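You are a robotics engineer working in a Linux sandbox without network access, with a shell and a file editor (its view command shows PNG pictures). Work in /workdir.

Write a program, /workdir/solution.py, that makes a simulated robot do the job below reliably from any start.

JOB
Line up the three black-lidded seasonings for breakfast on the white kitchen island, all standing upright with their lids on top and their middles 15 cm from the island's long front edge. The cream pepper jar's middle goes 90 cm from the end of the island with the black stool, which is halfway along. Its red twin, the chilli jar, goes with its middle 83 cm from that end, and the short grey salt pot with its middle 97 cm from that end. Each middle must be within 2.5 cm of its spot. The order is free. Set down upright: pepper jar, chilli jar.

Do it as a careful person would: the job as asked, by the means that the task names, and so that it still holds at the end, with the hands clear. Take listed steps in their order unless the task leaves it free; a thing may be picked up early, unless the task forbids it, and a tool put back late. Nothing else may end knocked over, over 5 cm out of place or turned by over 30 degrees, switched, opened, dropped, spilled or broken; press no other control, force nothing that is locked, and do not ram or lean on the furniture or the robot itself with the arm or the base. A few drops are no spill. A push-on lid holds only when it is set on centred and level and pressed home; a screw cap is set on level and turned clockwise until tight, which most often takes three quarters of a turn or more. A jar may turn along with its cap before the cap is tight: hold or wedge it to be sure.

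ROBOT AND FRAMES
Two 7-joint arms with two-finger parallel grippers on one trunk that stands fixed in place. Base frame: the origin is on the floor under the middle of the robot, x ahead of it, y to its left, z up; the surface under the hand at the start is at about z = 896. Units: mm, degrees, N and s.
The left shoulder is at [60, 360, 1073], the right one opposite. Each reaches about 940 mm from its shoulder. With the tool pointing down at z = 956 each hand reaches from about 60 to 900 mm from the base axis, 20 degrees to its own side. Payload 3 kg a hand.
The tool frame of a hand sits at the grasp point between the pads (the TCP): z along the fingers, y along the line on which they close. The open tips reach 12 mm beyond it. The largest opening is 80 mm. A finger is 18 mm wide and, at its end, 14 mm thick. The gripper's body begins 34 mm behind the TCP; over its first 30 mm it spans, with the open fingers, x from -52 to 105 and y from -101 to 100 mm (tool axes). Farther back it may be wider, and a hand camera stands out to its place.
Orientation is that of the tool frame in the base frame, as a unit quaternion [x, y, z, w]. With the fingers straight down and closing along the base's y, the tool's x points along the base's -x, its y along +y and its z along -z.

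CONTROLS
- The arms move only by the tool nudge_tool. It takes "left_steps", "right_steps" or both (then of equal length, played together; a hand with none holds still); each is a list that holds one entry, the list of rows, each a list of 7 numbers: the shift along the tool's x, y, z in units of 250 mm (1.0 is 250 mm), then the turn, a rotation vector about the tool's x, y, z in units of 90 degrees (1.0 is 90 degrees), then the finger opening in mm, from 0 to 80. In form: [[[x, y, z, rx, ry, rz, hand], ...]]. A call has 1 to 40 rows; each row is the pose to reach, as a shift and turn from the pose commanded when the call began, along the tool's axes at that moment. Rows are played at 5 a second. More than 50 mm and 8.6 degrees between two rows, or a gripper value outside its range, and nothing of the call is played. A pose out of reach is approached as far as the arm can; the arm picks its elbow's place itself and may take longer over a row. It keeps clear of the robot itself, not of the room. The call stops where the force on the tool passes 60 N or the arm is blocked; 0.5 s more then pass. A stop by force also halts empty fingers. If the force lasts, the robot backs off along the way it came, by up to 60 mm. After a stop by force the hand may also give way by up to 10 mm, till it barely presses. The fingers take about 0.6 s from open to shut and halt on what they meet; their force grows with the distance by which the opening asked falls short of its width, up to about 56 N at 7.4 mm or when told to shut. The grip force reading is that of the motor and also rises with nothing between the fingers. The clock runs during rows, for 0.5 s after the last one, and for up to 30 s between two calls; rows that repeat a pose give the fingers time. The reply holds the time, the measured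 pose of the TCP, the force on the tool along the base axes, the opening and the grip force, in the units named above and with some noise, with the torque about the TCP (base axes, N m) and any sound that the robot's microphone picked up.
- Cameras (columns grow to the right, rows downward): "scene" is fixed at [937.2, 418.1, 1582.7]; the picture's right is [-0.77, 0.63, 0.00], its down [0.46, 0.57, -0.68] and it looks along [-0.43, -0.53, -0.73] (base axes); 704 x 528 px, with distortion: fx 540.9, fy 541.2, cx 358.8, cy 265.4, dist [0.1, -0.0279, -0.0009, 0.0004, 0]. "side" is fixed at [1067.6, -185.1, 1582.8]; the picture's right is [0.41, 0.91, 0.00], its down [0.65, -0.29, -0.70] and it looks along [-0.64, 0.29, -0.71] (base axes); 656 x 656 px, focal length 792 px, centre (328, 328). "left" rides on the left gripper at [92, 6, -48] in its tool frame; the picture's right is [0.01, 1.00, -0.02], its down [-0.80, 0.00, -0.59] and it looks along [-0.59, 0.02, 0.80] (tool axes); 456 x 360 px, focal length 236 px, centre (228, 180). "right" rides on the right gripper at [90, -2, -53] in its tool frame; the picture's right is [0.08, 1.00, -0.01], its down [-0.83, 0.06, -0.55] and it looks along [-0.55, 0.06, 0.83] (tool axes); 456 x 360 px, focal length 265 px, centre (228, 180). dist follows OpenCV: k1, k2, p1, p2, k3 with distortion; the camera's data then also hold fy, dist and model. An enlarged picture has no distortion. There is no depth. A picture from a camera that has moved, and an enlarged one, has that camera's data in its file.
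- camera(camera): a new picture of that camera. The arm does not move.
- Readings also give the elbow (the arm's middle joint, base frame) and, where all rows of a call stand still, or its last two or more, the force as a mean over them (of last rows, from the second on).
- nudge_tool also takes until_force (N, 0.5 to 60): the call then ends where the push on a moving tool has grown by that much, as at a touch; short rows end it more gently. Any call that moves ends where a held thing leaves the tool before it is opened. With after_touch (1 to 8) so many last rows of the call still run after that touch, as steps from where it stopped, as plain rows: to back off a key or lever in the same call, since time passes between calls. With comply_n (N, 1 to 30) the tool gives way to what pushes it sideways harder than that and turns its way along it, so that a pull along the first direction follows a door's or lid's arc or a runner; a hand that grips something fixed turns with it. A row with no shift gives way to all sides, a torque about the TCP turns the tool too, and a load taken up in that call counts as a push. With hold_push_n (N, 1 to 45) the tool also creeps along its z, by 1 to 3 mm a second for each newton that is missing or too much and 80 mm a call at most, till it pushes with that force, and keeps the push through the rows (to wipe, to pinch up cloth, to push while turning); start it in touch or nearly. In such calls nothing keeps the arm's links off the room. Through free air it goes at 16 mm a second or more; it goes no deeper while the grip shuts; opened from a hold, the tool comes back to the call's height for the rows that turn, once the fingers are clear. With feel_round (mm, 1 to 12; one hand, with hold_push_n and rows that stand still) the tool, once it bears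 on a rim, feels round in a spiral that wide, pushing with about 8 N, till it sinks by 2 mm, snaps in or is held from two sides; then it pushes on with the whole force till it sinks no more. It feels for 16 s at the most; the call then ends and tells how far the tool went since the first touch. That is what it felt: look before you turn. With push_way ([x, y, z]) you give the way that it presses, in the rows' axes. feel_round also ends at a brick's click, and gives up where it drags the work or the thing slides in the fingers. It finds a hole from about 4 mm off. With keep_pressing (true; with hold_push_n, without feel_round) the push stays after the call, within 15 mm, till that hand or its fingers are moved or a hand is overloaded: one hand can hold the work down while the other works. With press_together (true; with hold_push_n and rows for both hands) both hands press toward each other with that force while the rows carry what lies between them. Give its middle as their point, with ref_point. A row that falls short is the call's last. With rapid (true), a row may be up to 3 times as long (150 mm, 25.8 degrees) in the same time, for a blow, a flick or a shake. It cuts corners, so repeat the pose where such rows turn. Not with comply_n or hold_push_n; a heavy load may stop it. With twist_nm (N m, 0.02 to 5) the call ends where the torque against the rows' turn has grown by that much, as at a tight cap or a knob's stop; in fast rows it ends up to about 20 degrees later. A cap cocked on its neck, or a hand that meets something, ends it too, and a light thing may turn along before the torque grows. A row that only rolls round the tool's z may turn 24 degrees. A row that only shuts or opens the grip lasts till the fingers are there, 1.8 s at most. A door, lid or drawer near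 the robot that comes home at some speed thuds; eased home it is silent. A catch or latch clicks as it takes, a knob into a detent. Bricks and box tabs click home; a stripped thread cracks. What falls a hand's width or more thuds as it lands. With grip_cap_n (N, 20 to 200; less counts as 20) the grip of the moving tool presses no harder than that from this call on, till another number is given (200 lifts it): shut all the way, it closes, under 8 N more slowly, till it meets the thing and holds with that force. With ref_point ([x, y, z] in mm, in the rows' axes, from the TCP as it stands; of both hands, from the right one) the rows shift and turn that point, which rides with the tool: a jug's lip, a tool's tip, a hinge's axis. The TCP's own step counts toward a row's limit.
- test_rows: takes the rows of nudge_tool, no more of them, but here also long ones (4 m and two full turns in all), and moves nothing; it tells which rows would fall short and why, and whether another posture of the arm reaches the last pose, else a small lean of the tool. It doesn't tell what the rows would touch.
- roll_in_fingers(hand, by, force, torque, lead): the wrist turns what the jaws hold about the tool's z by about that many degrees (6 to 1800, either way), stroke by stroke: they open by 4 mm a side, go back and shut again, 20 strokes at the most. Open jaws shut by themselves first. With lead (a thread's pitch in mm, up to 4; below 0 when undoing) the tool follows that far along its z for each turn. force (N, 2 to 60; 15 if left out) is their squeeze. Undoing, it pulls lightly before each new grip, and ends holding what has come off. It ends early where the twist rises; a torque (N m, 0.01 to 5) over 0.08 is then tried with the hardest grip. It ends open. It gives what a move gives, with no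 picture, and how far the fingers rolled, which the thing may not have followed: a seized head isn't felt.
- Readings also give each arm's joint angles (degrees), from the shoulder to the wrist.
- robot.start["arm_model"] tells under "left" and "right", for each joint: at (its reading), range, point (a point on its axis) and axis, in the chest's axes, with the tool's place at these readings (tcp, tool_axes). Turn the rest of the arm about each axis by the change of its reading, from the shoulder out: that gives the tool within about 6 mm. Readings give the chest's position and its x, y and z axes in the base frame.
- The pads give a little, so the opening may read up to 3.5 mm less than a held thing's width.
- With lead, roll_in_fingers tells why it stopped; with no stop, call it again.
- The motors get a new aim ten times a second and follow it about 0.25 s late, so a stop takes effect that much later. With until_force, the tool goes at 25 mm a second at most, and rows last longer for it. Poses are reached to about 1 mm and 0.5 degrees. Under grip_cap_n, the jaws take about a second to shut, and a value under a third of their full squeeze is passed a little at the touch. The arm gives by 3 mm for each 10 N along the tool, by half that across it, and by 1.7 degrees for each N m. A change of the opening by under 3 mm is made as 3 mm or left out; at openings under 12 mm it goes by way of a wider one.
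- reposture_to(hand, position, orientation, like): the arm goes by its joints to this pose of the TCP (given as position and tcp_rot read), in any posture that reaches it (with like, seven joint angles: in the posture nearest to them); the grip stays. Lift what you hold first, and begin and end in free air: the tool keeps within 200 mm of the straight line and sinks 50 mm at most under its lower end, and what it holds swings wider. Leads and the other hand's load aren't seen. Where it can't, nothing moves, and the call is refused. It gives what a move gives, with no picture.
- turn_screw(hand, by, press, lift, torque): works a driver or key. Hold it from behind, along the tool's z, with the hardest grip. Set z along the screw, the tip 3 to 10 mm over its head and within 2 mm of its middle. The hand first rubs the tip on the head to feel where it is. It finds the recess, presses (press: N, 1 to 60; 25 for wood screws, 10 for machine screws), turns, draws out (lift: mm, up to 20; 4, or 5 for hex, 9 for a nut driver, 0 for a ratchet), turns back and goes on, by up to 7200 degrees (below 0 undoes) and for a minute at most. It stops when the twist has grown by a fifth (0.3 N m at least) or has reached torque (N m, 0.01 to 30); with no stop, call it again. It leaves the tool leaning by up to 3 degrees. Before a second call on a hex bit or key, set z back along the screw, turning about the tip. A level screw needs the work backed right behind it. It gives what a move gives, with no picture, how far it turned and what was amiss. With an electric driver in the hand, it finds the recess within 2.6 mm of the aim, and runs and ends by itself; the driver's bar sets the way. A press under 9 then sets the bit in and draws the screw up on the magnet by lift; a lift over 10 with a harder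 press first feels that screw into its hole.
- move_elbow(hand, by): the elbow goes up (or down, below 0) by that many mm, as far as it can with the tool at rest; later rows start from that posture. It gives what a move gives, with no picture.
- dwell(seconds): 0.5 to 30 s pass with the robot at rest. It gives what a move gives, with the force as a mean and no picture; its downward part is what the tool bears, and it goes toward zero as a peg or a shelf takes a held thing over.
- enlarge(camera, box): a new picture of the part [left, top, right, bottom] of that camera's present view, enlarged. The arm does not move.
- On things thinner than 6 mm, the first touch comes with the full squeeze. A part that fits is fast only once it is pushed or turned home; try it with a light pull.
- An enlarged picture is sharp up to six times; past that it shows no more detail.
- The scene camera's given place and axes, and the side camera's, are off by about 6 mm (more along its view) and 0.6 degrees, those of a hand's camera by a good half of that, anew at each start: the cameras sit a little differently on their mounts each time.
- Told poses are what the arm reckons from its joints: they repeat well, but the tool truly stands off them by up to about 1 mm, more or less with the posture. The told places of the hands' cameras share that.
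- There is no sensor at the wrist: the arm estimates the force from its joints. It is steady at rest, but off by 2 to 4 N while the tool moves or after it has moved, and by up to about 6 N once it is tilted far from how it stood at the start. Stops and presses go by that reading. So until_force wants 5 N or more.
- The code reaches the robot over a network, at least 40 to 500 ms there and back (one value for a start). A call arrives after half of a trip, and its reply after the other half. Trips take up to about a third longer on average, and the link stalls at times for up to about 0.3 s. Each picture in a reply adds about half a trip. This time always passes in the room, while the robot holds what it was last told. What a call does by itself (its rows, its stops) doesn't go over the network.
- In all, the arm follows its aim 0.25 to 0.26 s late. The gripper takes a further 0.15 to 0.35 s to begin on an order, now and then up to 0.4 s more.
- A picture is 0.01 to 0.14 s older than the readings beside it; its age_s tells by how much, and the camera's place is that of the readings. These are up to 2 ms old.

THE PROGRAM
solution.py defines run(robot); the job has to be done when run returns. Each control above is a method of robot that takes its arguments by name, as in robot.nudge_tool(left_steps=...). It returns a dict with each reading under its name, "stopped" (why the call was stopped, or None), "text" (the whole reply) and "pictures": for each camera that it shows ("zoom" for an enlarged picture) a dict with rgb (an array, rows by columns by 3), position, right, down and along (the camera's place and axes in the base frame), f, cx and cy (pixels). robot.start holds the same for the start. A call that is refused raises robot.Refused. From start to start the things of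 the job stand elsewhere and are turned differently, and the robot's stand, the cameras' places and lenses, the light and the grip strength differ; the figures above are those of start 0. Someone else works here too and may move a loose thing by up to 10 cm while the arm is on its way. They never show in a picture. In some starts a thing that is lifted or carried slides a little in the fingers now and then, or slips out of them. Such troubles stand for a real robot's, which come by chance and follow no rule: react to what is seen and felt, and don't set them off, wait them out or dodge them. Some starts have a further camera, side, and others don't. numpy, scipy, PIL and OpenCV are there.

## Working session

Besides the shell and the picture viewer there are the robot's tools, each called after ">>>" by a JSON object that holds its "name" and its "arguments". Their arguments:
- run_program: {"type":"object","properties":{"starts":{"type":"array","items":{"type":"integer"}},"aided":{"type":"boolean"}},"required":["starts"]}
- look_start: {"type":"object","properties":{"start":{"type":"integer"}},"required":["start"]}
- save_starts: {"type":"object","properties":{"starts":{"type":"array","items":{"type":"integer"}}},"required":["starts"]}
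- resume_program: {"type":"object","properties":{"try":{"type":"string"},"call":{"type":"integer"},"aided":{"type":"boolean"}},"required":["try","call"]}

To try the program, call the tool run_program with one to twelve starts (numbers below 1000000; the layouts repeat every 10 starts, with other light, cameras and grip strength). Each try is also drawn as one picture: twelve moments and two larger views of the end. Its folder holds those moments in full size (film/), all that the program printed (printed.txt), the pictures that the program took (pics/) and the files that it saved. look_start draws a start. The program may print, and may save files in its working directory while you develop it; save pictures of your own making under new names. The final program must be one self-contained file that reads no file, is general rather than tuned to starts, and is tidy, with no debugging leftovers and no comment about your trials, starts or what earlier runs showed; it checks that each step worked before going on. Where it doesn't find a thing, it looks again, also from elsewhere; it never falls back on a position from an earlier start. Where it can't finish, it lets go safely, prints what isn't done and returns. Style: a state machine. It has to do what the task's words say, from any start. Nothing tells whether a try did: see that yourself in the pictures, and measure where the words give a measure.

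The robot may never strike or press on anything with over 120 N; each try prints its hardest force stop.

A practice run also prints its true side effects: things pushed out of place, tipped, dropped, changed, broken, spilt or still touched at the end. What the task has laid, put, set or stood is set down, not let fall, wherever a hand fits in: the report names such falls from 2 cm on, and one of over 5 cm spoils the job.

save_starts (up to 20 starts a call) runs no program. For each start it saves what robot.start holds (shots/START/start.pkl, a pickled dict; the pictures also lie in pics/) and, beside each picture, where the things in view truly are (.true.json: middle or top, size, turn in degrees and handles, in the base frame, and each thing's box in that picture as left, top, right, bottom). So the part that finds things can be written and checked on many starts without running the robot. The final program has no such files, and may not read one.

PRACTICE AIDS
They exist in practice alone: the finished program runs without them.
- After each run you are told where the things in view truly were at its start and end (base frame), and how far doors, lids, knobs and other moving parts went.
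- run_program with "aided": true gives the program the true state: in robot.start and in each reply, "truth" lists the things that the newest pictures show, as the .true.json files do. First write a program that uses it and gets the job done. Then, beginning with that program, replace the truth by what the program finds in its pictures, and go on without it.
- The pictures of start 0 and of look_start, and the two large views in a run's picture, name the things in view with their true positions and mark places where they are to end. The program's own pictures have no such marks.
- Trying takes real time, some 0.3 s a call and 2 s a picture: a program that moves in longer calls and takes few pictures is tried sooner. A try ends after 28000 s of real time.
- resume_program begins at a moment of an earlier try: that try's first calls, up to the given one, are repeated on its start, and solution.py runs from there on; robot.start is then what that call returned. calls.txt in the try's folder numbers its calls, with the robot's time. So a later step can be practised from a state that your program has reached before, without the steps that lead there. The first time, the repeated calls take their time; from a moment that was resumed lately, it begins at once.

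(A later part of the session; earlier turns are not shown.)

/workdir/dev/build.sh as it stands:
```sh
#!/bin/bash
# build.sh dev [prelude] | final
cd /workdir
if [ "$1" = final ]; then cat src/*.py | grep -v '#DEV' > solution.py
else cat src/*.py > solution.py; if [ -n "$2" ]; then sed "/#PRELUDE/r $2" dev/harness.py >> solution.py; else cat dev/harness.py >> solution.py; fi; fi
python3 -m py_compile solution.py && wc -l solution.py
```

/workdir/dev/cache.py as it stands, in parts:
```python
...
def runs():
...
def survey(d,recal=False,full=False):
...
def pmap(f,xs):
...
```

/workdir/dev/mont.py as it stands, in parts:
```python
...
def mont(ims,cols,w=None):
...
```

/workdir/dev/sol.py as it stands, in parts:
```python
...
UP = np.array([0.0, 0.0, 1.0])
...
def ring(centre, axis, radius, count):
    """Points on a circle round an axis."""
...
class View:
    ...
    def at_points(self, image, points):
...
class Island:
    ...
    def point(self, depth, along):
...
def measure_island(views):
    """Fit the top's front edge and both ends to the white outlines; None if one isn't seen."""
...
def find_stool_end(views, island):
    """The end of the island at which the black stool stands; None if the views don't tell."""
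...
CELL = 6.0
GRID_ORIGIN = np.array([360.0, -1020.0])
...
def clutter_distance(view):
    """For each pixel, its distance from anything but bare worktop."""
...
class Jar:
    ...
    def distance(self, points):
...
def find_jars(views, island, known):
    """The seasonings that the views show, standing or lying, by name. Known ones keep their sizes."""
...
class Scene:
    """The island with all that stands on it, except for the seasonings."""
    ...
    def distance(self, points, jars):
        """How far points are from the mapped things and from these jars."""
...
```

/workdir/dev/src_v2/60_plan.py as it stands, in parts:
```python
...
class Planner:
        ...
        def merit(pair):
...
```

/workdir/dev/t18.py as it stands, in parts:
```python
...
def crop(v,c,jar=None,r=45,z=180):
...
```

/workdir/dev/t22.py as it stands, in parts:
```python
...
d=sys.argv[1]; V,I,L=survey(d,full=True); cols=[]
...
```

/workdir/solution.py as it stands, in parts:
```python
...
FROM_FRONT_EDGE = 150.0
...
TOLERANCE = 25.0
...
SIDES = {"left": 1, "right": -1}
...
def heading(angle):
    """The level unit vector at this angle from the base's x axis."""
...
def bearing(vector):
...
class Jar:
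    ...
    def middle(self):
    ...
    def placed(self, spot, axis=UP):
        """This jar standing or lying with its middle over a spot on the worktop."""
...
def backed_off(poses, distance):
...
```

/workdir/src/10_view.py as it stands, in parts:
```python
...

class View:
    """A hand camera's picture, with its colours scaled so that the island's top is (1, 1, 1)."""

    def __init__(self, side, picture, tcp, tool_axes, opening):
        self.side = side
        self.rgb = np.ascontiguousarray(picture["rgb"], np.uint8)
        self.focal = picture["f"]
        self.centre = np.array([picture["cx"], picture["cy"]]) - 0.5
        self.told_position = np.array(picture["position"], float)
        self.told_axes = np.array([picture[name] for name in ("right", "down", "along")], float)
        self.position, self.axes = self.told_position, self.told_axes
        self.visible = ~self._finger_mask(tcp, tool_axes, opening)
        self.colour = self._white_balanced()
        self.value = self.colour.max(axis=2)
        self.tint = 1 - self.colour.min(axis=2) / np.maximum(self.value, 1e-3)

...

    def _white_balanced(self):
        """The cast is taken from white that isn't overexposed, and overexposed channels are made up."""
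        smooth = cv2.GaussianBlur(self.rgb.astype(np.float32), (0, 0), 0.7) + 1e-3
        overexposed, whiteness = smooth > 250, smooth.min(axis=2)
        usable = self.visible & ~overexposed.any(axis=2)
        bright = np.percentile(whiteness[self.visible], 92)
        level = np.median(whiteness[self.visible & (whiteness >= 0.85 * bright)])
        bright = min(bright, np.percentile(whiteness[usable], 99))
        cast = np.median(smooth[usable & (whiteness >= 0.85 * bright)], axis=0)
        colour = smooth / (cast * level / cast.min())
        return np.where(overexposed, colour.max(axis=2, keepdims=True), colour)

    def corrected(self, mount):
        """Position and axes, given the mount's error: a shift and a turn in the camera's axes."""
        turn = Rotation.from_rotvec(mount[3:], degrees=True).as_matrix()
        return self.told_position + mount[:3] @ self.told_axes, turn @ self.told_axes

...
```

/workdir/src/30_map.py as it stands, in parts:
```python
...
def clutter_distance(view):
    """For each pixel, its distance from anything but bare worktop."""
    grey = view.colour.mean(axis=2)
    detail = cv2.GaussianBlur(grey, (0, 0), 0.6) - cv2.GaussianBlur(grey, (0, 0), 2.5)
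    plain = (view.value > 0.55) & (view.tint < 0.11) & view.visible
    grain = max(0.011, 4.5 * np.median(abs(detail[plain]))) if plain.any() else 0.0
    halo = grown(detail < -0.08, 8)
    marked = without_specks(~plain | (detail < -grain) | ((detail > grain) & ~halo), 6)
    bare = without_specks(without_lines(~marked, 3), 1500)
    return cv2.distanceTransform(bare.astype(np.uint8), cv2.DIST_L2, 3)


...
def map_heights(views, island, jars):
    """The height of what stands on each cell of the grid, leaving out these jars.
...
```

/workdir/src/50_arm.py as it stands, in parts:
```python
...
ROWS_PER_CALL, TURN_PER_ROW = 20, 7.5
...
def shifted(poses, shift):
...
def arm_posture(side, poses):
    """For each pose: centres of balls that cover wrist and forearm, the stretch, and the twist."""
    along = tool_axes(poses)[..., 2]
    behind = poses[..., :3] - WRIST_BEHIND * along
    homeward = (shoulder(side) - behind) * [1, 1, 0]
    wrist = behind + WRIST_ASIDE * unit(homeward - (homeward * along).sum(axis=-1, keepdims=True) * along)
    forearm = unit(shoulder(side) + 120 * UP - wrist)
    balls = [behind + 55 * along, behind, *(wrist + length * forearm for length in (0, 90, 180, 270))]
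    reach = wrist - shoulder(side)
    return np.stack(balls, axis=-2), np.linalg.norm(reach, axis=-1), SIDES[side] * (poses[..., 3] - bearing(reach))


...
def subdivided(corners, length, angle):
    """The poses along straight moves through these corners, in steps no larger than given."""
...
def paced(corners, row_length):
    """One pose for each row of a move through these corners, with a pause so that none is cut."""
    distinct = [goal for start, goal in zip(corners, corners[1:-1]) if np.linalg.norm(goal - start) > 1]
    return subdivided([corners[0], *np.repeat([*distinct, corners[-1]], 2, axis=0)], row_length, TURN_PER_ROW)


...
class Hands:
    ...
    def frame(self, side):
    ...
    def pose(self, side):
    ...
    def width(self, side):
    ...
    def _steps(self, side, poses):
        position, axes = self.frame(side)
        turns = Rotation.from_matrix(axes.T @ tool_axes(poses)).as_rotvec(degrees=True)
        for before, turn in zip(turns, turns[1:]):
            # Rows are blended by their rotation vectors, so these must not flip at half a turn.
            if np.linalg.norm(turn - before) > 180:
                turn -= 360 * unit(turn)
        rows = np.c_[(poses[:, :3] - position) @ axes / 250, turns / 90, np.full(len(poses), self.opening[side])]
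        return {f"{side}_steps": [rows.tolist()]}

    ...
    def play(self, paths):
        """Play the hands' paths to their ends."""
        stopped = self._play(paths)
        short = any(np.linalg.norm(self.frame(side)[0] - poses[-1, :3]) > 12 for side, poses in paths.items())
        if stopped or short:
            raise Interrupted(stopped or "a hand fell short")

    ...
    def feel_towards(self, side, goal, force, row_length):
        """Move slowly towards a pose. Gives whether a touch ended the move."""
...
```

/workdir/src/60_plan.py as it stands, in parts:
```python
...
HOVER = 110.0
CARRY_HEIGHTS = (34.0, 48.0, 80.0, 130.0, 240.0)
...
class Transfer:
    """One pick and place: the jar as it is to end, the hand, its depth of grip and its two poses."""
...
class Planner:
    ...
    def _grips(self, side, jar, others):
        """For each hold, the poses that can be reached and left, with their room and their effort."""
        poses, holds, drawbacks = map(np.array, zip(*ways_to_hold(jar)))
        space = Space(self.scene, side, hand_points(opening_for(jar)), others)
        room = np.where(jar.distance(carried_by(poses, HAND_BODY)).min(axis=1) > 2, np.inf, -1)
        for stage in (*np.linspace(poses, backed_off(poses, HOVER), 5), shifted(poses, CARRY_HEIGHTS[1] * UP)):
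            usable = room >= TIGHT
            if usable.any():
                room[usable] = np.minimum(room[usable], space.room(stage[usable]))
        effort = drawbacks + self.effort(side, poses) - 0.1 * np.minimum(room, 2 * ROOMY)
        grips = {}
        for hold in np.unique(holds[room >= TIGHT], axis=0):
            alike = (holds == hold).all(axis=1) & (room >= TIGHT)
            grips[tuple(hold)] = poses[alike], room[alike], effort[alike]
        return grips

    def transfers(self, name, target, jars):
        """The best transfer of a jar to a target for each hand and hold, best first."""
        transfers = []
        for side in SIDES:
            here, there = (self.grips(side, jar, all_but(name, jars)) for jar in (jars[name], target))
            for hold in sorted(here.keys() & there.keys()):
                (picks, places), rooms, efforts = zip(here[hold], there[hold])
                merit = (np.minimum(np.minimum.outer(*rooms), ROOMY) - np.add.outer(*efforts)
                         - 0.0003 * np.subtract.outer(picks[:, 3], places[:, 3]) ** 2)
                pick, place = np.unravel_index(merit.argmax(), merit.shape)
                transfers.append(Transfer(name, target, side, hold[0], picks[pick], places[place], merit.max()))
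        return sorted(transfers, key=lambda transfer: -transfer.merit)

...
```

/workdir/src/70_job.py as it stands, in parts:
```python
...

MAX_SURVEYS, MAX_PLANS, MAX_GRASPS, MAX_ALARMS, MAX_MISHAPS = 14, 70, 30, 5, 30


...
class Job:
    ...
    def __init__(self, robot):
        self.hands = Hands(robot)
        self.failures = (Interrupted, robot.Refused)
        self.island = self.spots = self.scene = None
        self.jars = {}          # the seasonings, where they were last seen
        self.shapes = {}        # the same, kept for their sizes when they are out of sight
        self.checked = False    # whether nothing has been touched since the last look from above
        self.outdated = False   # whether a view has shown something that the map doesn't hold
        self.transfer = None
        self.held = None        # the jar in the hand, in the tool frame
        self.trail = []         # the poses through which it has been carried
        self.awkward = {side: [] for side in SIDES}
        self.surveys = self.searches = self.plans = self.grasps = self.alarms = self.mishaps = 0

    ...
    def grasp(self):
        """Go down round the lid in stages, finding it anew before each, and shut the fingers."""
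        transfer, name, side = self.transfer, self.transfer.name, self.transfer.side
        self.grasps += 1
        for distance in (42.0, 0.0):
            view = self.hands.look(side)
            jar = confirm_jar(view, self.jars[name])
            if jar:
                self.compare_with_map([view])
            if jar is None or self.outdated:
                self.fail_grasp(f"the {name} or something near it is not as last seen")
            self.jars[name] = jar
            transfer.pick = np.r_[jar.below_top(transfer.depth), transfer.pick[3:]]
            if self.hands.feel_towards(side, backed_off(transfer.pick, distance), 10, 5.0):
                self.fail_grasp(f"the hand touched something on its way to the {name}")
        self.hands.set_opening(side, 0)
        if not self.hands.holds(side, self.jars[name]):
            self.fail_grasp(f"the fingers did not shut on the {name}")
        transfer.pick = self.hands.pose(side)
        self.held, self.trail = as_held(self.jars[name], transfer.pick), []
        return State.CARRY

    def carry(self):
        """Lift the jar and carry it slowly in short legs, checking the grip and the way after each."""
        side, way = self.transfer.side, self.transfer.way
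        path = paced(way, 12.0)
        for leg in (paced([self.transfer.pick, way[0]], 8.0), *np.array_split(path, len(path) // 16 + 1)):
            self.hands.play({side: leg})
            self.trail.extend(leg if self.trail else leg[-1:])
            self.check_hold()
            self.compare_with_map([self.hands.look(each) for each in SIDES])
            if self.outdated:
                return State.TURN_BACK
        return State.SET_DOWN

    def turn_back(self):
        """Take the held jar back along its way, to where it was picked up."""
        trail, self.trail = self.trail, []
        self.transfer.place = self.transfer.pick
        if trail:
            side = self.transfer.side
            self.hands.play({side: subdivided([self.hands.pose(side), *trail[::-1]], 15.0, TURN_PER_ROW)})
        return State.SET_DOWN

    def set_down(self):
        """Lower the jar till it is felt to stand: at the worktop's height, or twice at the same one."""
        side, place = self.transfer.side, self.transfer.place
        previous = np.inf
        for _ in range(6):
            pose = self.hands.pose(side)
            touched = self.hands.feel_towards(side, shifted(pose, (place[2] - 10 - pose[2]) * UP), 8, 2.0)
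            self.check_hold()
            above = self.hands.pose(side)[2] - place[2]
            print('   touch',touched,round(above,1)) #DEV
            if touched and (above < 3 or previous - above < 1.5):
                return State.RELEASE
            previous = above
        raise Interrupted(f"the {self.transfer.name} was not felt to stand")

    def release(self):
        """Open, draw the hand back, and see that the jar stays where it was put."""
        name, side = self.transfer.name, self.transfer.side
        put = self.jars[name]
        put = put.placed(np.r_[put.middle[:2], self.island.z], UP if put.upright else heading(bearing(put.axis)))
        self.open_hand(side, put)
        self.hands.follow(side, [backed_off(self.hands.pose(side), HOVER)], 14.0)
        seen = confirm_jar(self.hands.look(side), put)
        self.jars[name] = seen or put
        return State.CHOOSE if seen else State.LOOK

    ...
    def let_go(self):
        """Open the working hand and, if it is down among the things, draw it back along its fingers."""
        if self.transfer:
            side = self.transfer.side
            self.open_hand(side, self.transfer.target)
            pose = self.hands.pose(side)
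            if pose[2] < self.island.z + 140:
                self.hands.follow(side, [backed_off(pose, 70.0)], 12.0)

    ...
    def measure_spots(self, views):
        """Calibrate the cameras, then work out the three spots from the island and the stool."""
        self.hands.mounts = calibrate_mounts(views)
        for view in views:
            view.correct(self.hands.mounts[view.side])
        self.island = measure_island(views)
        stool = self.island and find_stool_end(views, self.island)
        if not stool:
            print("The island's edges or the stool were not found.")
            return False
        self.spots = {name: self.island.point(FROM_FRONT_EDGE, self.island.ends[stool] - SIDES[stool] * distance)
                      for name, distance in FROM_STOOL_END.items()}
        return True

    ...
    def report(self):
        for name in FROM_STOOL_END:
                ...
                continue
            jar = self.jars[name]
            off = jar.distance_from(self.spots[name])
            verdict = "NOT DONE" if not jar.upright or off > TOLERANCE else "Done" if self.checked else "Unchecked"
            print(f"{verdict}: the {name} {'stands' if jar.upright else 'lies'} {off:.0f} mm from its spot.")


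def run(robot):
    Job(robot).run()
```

View /workdir/view/a.png

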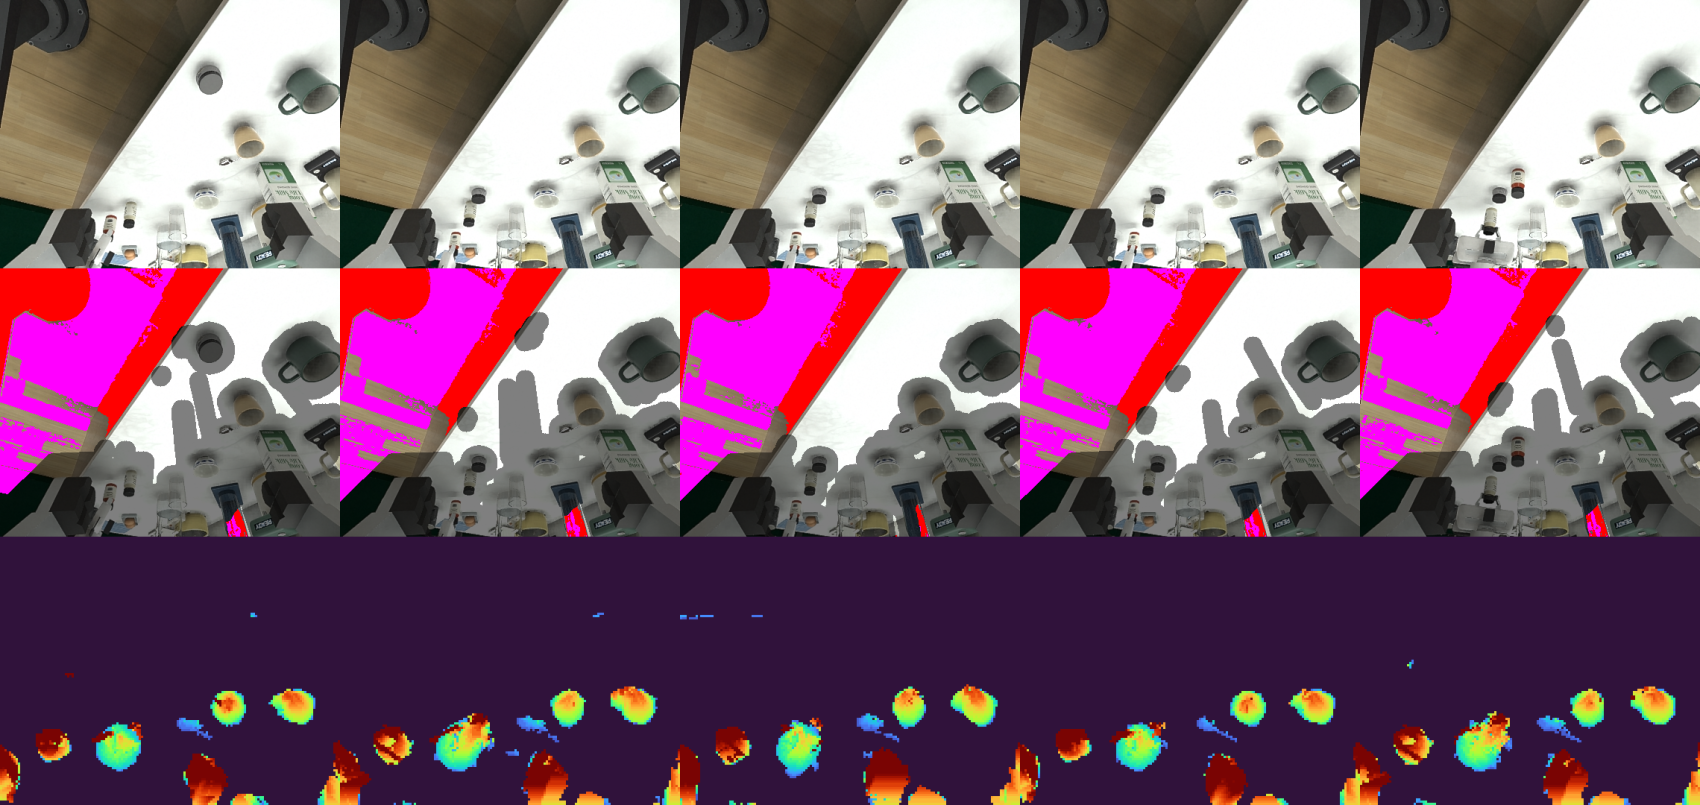

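```bash
cd /workdir; python3 - <<'E'
p='src/10_view.py'; s=open(p).read()
s=s.replace('''        self.colour = self._white_balanced()
''','''        smooth = cv2.GaussianBlur(self.rgb.astype(np.float32), (0, 0), 0.7) + 1e-3
        self.well_exposed = self.visible & (smooth < OVEREXPOSED).all(axis=2)
        self.colour = self._white_balanced(smooth)
''')
a=s.index('    def _white_balanced'); b=s.index('    def corrected')
s=s[:a]+'''    def _white_balanced(self, image):
        """The cast is taken from white that isn't overexposed, and overexposed channels are made up."""
        whiteness = image.min(axis=2)
        bright = np.percentile(whiteness[self.visible], 92)
        level = np.median(whiteness[self.visible & (whiteness >= 0.85 * bright)])
        bright = min(bright, np.percentile(whiteness[self.well_exposed], 99))
        cast = np.median(image[self.well_exposed & (whiteness >= 0.85 * bright)], axis=0)
        colour = image / (cast * level / cast.min())
        return np.where(image < OVEREXPOSED, colour, colour.max(axis=2, keepdims=True))

'''+s[b:]
s=s.replace('''
class View:''','''
OVEREXPOSED = 250


class View:''')
open(p,'w').write(s)
E
cd dev; cat > t23.py <<'E'
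from cache import *
V,I,L=survey('019_start144',full=True); cols=[]
for v in [V[0],V[14]]+[v for v in V if v.tag in(56,228,375)]:
    g=v.colour.mean(2); det=cv2.GaussianBlur(g,(0,0),.6)-cv2.GaussianBlur(g,(0,0),2.5); plain=(v.value>.55)&(v.tint<.11)&v.visible
    print(v.tag,'grain all %.4f well exposed %.4f'%(4.5*np.median(abs(det[plain])),4.5*np.median(abs(det[plain&v.well_exposed]))),'clipped share %.2f'%(1-v.well_exposed[plain].mean()))
    im=v.rgb[...,::-1].copy(); im[clutter_distance(v)==0,1]//=2; cols.append(np.vstack([v.rgb[...,::-1],im]))
cv2.imwrite('/workdir/view/a.png',mont(cols,len(cols),380))
E
python3 t23.py
```

```text
4 grain all 0.0151 well exposed 0.0159 clipped share 0.09
26 grain all 0.0109 well exposed 0.0134 clipped share 0.37
56 grain all 0.0091 well exposed 0.0491 clipped share 0.67
228 grain all 0.0118 well exposed 0.0373 clipped share 0.58
375 grain all 0.0080 well exposed 0.0482 clipped share 0.64
```

View /workdir/view/a.png

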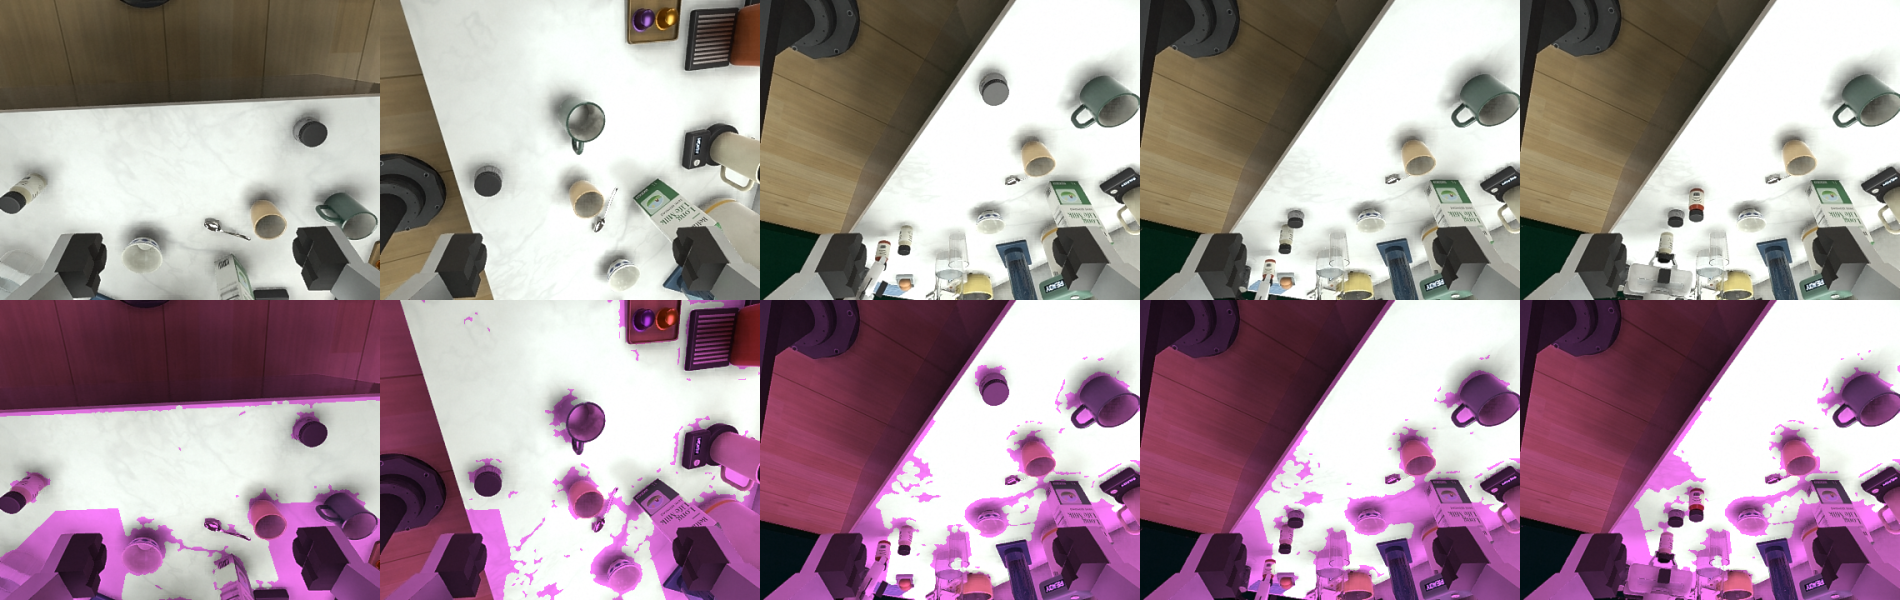

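```bash
cd /workdir; python3 - <<'E'
p='src/30_map.py'; s=open(p).read()
s=s.replace('''    grain = max(0.011, 4.5 * np.median(abs(detail[plain]))) if plain.any() else 0.0
''','''    if not plain.any():
        return np.zeros_like(grey)
    # Overexposed pixels have no grain, so they make the rest seem smoother than it is.
    grain = max(0.011, 4.5 * np.median(abs(detail[plain]))) + 0.012 * np.mean(~view.well_exposed[plain])
''')
open(p,'w').write(s)
E
cd dev; python3 t22.py 019_start144 2>&1 | grep -v Trace | head -8; cat > t24.py <<'E'
from cache import *
NM={'chilli jar':'chilli jar','pepper jar':'white pepper jar','salt pot':'salt pot'}
def f(d):
    V,I0,L=survey(d); I=measure_island(V); T=L[23]['truth']; st=find_stool_end(V,I); J=find_jars(V,I,{})
    H=map_heights(V,I,J.values()); S=Scene(I,H,J.values()); o=f'{d[9:]:4s}{st} jars '+str([round(np.linalg.norm(J[n].middle-T[NM[n]]['centre'])) if n in J else None for n in NM])
    sp=I.point(150,I.ends['left']-900); o+=' goalroom %d'%S.distance(np.array([sp+[0,y,z] for y in(-70,0,70) for z in(30,90,150)]),()).min()
    for n,t in T.items():
        if 'size' not in t or n in NM.values() or t['centre'][0]>960 or abs(t['centre'][1])>600 or t['size'][2]<40 or t['size'][0]>300: continue
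        top=np.r_[t['centre'][:2],t['foot_top_z'][1]]; r=min(t['size'][:2])/2
        e=S.distance(ring(top,UP,r if any(k in n for k in('glass','cup','bowl')) else 5,16),()).max()
        if e>12: o+=f' | {n} {e:.0f}'
    return o
print(*pmap(f,runs()),sep='\n')
E
time python3 t24.py
```

```text
  File "/workdir/dev/t22.py", line 13, in <module>
    cv2.imwrite('/workdir/view/a.png',mont(cols,len(cols),340))
                                      ~~~~^^^^^^^^^^^^^^^^^^^^
  File "/workdir/dev/mont.py", line 4, in mont
    H=max(i.shape[0] for i in ims);W=max(i.shape[1] for i in ims)
ValueError: max() iterable argument is emptymultiprocessing.pool.RemoteTraceback: 
"""
Traceback (most recent call last):
  File "/workdir/dev/t24.py", line 8, in f
    if 'size' not in t or n in NM.values() or t['centre'][0]>960 or abs(t['centre'][1])>600 or t['size'][2]<40 or t['size'][0]>300: continue
                                              ~^^^^^^^^^^
KeyError: 'centre'
"""

The above exception was the direct cause of the following exception:

Traceback (most recent call last):
  File "/workdir/dev/t24.py", line 13, in <module>
    print(*pmap(f,runs()),sep='\n')
           ~~~~^^^^^^^^^^
  File "/workdir/dev/cache.py", line 21, in pmap
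    with mp.Pool(os.cpu_count()) as p: return p.map(f,xs,1)
                                              ~~~~~^^^^^^^^
KeyError: 'centre'

real	2m4.594s
user	4m1.199s
sys	0m3.231s
```

```bash
cd /workdir/dev; sed -i "s/if 'size' not in t or/if 'centre' not in t or 'foot_top_z' not in t or/" t24.py; time python3 t24.py 2>&1 | cut -c1-150 | tail -50
```

```text
multiprocessing.pool.RemoteTraceback: 
"""
Traceback (most recent call last):
  File "/workdir/dev/t24.py", line 4, in f
    V,I0,L=survey(d); I=measure_island(V); T=L[23]['truth']; st=find_stool_end(V,I); J=find_jars(V,I,{})
                                             ~^^^^
IndexError: list index out of range
"""

The above exception was the direct cause of the following exception:

Traceback (most recent call last):
  File "/workdir/dev/t24.py", line 13, in <module>
    print(*pmap(f,runs()),sep='\n')
           ~~~~^^^^^^^^^^
  File "/workdir/dev/cache.py", line 21, in pmap
    with mp.Pool(os.cpu_count()) as p: return p.map(f,xs,1)
                                              ~~~~~^^^^^^^^
IndexError: list index out of range
real	1m48.595s
user	3m29.818s
sys	0m3.091s
```

```bash
cd /workdir/dev; sed -i "s/T=L\[23\]/T=L[:24][-1]/" t24.py; time python3 t24.py 2>&1 | cut -c1-150 | tail -50
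```

```text
0   left jars [3, 3, 4] goalroom 133 | used capsule bowl 36
1   left jars [2, 2, 2] goalroom 109 | book 17 | water jug 22
4   left jars [1, 1, 2] goalroom 138
6   left jars [1, 1, 2] goalroom 120 | water jug 22
7   left jars [1, 1, 1] goalroom 164 | drinking glass 19
9   left jars [2, 2, 1] goalroom 162
12  left jars [2, 2, 2] goalroom 144 | water jug 18 | drinking glass 13
13  left jars [1, 1, 2] goalroom 132
15  left jars [4, 4, 3] goalroom 129
18  left jars [3, 3, 3] goalroom 165
2   left jars [3, 3, 3] goalroom 144 | drinking glass 19
3   left jars [1, 1, 1] goalroom 134 | used capsule bowl 26 | drinking glass 22
5   left jars [1, 2, 1] goalroom 125
8   left jars [3, 4, 1] goalroom 162 | drinking glass 18
20  left jars [1, 1, 1] goalroom 132
21  left jars [1, 1, 2] goalroom 108 | book 17
25  left jars [1, 1, 1] goalroom 128 | water jug 13 | drinking glass 13
27  left jars [1, 1, 1] goalroom 152
29  left jars [4, 3, 2] goalroom 165 | water jug 22
23  left jars [1, 2, 1] goalroom 131 | used capsule bowl 35 | drinking glass 24
28  left jars [2, 1, 0] goalroom 161 | drinking glass 24
40  left jars [1, 1, 1] goalroom 132
41  left jars [0, 1, 1] goalroom 110 | book 18 | water jug 20
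42  left jars [2, 2, 3] goalroom 145 | used capsule bowl 34 | drinking glass 35
43  left jars [2, 2, 3] goalroom 134 | used capsule bowl 44
44  left jars [4, 2, 1] goalroom 150 | drinking glass 17 | used capsule bowl 22
45  left jars [1, 1, 1] goalroom 129 | water jug 18 | drinking glass 13 | used capsule bowl 43
46  left jars [1, 1, 1] goalroom 120 | water jug 27 | drinking glass 22 | used capsule bowl 24
48  left jars [2, 1, 1] goalroom 164 | drinking glass 27
49  left jars [1, 1, 2] goalroom 162
55  left jars [1, 1, 0] goalroom 129 | water jug 18 | used capsule bowl 38 | drinking glass 24
107 left jars [1, 1, 2] goalroom 155 | used capsule bowl 48
122 left jars [2, 1, 1] goalroom 145 | used capsule bowl 43 | drinking glass 13
129 left jars [2, 2, 1] goalroom 162 | used capsule bowl 13
137 left jars [1, 1, 1] goalroom 160
154 left jars [1, 2, 2] goalroom 150 | drinking glass 22 | used capsule bowl 20
160 left jars [1, 1, 1] goalroom 135 | used capsule bowl 18
166 left jars [2, 2, 2] goalroom 126 | used capsule bowl 54 | water jug 27 | drinking glass 18
177 left jars [1, 1, 2] goalroom 157
198 left jars [2, 2, 3] goalroom 164 | drinking glass 17
144 left jars [2, 1, 0] goalroom 12
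real	2m16.548s
user	4m22.048s
sys	0m4.314s
```

```bash
cd /workdir/dev; cat > t25.py <<'E'
from cache import *
from t18 import crop
def f(d):
    V,I,L=survey(d); T=L[:24][-1]['truth']; J=find_jars(V,I,{})
    S=Scene(I,map_heights(V,I,J.values()),J.values()); Z=4
    h=cv2.applyColorMap(np.clip(S.heights*1.2,0,255).astype(np.uint8),cv2.COLORMAP_TURBO); h=cv2.resize(h,None,fx=Z,fy=Z,interpolation=0)
    for n,t in T.items():
        if 'centre' in t and any(k in n for k in('glass','bowl','jug','cup')):
            c=((np.array(t['centre'][:2])-GRID_ORIGIN)/CELL+.5)*Z; cv2.circle(h,(int(c[1]),int(c[0])),int(min(t['size'][:2])/2/CELL*Z),(255,255,255),1)
    h=h[45*Z:110*Z,95*Z:225*Z].copy(); cv2.putText(h,d[9:],(5,25),0,.8,(255,255,255),2)
    c=np.array(T['used capsule bowl']['centre']); W=[v for v in V if v.at_points(v.value,c)[1]]; W=W[::max(1,len(W)//7)][:7]; a=[crop(v,c,None,55,130) for v in W]
    for v in W: v.rgb[clutter_distance(v)==0,1]//=2
    return np.hstack([h,np.vstack([mont(a,7),mont([crop(v,c,None,55,130) for v in W],7)])])
cv2.imwrite('/workdir/view/a.png',np.vstack(pmap(f,sys.argv[1:])))
E
python3 t25.py 019_start144 018_start166 018_start107 010_start42
```

```text
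(no output)
```

View /workdir/view/a.png

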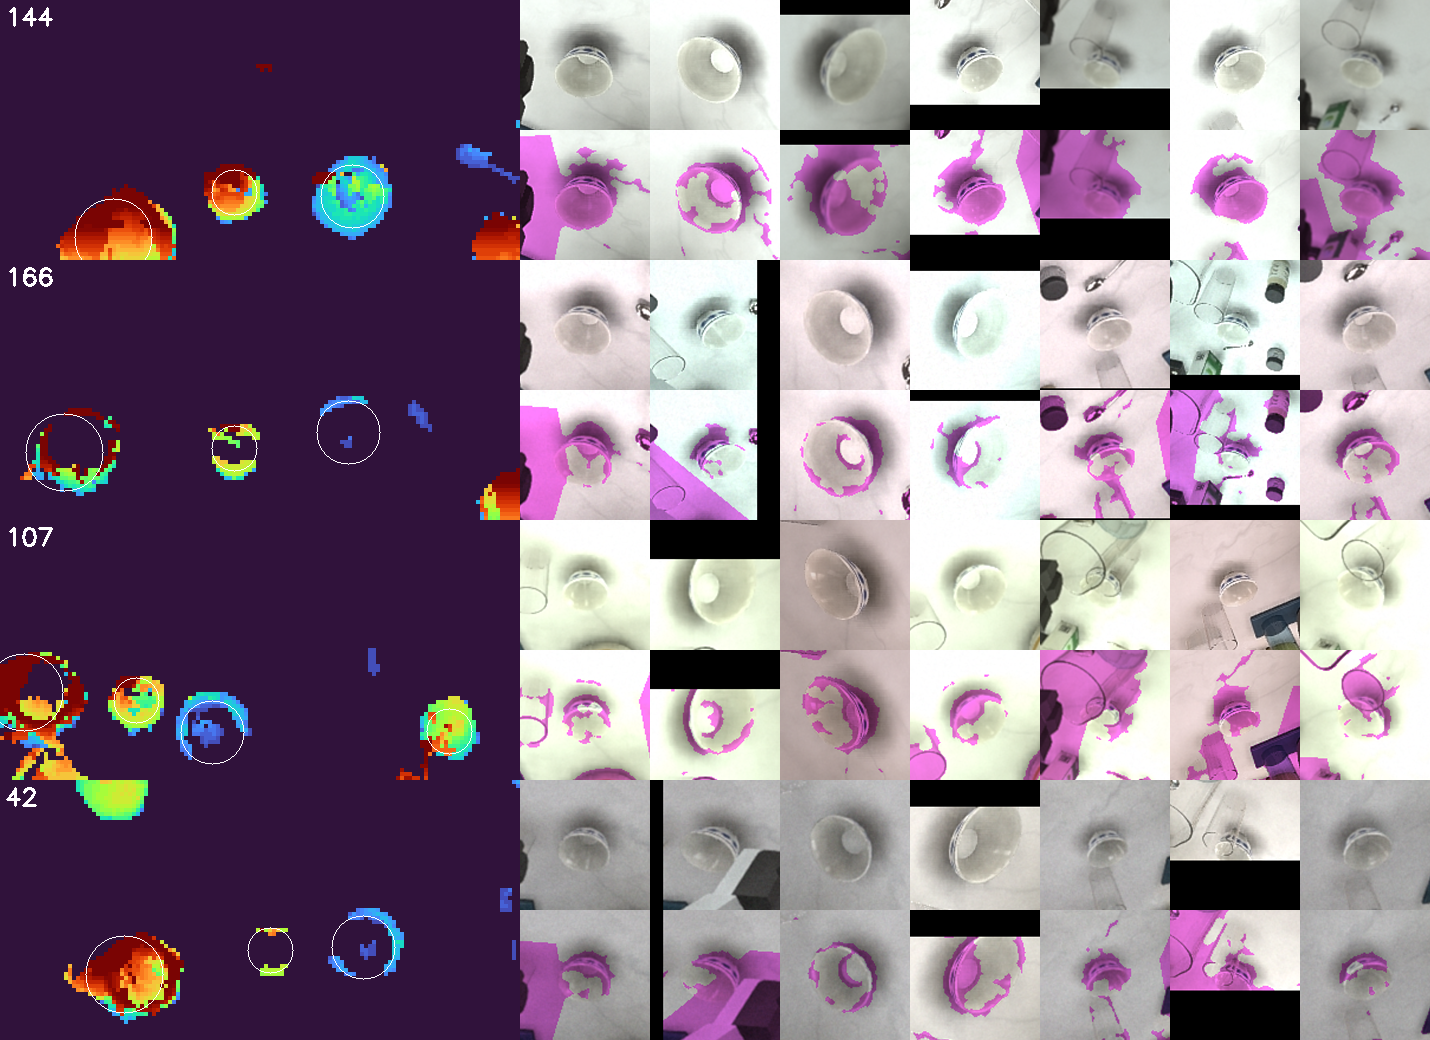

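```bash
cd /workdir; cp -r src dev/src_v4; python3 - <<'E'
def edit(p,*pairs):
    s=open(p).read()
    for a,b in pairs:
        assert s.count(a)==1,(p,a,s.count(a)); s=s.replace(a,b)
    open(p,'w').write(s)
edit('src/70_job.py',
('''MAX_SURVEYS, MAX_PLANS, MAX_GRASPS, MAX_ALARMS, MAX_MISHAPS = 14, 70, 30, 5, 30
''','''# Speeds in mm for each row, and the forces in N that count as a touch.
LOWERING, CLOSING_IN, LIFTING, CARRYING, LEAVING = 2.0, 5.0, 8.0, 12.0, 14.0
BUMP_FORCE, STANDING_FORCE = 10, 8

LAST_LOOK_DISTANCE = 42.0
ROWS_PER_LEG = 16
MAX_SURVEYS, MAX_PLANS, MAX_GRASPS, MAX_ALARMS, MAX_MISHAPS = 14, 70, 30, 5, 30
'''),
("for distance in (42.0, 0.0):","for distance in (LAST_LOOK_DISTANCE, 0.0):"),
("distance), 10, 5.0)","distance), BUMP_FORCE, CLOSING_IN)"),
('''        path = paced(way, 12.0)
        for leg in (paced([self.transfer.pick, way[0]], 8.0), *np.array_split(path, len(path) // 16 + 1)):''',
'''        lift, path = paced([self.transfer.pick, way[0]], LIFTING), paced(way, CARRYING)
        for leg in (lift, *np.array_split(path, len(path) // ROWS_PER_LEG + 1)):'''),
('''            self.hands.play({side: subdivided([self.hands.pose(side), *trail[::-1]], 15.0, TURN_PER_ROW)})''',
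'''            way_back = [self.hands.pose(side), *trail[::-1]]
            self.hands.play({side: subdivided(way_back, LEAVING, TURN_PER_ROW)})'''),
('''            touched = self.hands.feel_towards(side, shifted(pose, (place[2] - 10 - pose[2]) * UP), 8, 2.0)''',
'''            lowest = shifted(pose, (place[2] - 10 - pose[2]) * UP)
            touched = self.hands.feel_towards(side, lowest, STANDING_FORCE, LOWERING)'''),
('''        put = self.jars[name]
        put = put.placed(np.r_[put.middle[:2], self.island.z], UP if put.upright else heading(bearing(put.axis)))''',
'''        jar = self.jars[name]
        axis = UP if jar.upright else heading(bearing(jar.axis))
        put = jar.placed(np.r_[jar.middle[:2], self.island.z], axis)'''),
("HOVER)], 14.0)","HOVER)], LEAVING)"),
("70.0)], 12.0)","70.0)], LEAVING)"),
('''            verdict = "NOT DONE" if not jar.upright or off > TOLERANCE else "Done" if self.checked else "Unchecked"
            print(f"{verdict}: the {name} {'stands' if jar.upright else 'lies'} {off:.0f} mm from its spot.")''',
'''            verdict = "NOT DONE"
            if jar.upright and off <= TOLERANCE:
                verdict = "Done" if self.checked else "Not checked"
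            verb = "stands" if jar.upright else "lies"
            print(f"{verdict}: the {name} {verb} {off:.0f} mm from its spot.")'''))
edit('src/50_arm.py',
('''    return np.stack(balls, axis=-2), np.linalg.norm(reach, axis=-1), SIDES[side] * (poses[..., 3] - bearing(reach))''',
'''    twist = SIDES[side] * (poses[..., 3] - bearing(reach))
    return np.stack(balls, axis=-2), np.linalg.norm(reach, axis=-1), twist'''),
('''    return subdivided([corners[0], *np.repeat([*distinct, corners[-1]], 2, axis=0)], row_length, TURN_PER_ROW)''',
'''    doubled = np.repeat([*distinct, corners[-1]], 2, axis=0)
    return subdivided([corners[0], *doubled], row_length, TURN_PER_ROW)'''),
('''        return self.opening[side] == 0 and 2 * jar.lid_radius - 5 < self.width(side) < 2 * jar.radius + 3 \\
            and self.reading[f"{side}_finger_force"] > 10''',
'''        squeezing = self.opening[side] == 0 and self.reading[f"{side}_finger_force"] > 10
        return squeezing and 2 * jar.lid_radius - 5 < self.width(side) < 2 * jar.radius + 3'''),
('''        rows = np.c_[(poses[:, :3] - position) @ axes / 250, turns / 90, np.full(len(poses), self.opening[side])]''',
'''        shifts = (poses[:, :3] - position) @ axes
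        rows = np.c_[shifts / 250, turns / 90, np.full(len(poses), self.opening[side])]'''),
('''        short = any(np.linalg.norm(self.frame(side)[0] - poses[-1, :3]) > 12 for side, poses in paths.items())''',
'''        short = any(np.linalg.norm(self.frame(side)[0] - poses[-1, :3]) > 12
                    for side, poses in paths.items())'''))
E
dev/build.sh final; awk 'length>110{print FILENAME": "FNR": "length}' solution.py; grep -n -i -E "DEV|_pk|DBG|DBL|truth|open\(|print" solution.py; python3 - <<'E'
import ast,re,collections
s=open('/workdir/solution.py').read(); t=ast.parse(s); c=collections.Counter(re.findall(r'\w+',s))
names=set()
for n in ast.walk(t):
    if isinstance(n,(ast.FunctionDef,ast.ClassDef)): names.add(n.name)
    elif isinstance(n,ast.Name): names.add(n.id)
    elif isinstance(n,ast.alias): names.add(n.asname or n.name)
    elif isinstance(n,ast.arg): names.add(n.arg)
    elif isinstance(n,ast.Attribute) and isinstance(n.ctx,ast.Store): names.add(n.attr)
print('used once:',[n for n in names if c[n]==1])
E
```

```text
1489 solution.py
solution.py: 1054: 111
solution.py: 1075: 112
solution.py: 1446: 113
1227:                print(f"{state.name} was interrupted: {failure}")
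1270:            print("No clear way to move a seasoning: looking again.")
1444:            print("The island's edges or the stool were not found.")
1458:            print("Not found:", ", ".join(sorted(missing)))
1470:            print("Something on the worktop seems to have been moved.")
1477:                print(f"NOT DONE: the {name} or its spot was not found.")
1485:            print(f"{verdict}: the {name} {verb} {off:.0f} mm from its spot.")
used once: ['approach', 'grasp', 'bool', 'survey', 'turn_back', 'release', 'recover', 'choose', 'getattr', 'Exception', 'enumerate', 'give_up']
```

```bash
cd /workdir; python3 - <<'E'
def edit(p,*pairs):
    s=open(p).read()
    for a,b in pairs:
        assert s.count(a)==1,(p,a,s.count(a)); s=s.replace(a,b)
    open(p,'w').write(s)
edit('src/60_plan.py',
('''        for stage in (*np.linspace(poses, backed_off(poses, HOVER), 5), shifted(poses, CARRY_HEIGHTS[1] * UP)):''',
'''        lifted = shifted(poses, CARRY_HEIGHTS[1] * UP)
        for stage in (*np.linspace(poses, backed_off(poses, HOVER), 5), lifted):'''),
('''                transfers.append(Transfer(name, target, side, hold[0], picks[pick], places[place], merit.max()))''',
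'''                transfers.append(
                    Transfer(name, target, side, hold[0], picks[pick], places[place], merit.max()))'''))
edit('src/70_job.py',
('''        self.spots = {name: self.island.point(FROM_FRONT_EDGE, self.island.ends[stool] - SIDES[stool] * distance)''',
'''        end = self.island.ends[stool]
        self.spots = {name: self.island.point(FROM_FRONT_EDGE, end - SIDES[stool] * distance)'''),
('''        self.failures = (Interrupted, robot.Refused)
''','''        self.failures = (Interrupted, robot.Refused, ValueError)    # of a move, of a call, of a fit
'''))
E
dev/build.sh final; cp solution.py dev/final_1.py
```

```text
1492 solution.py
```

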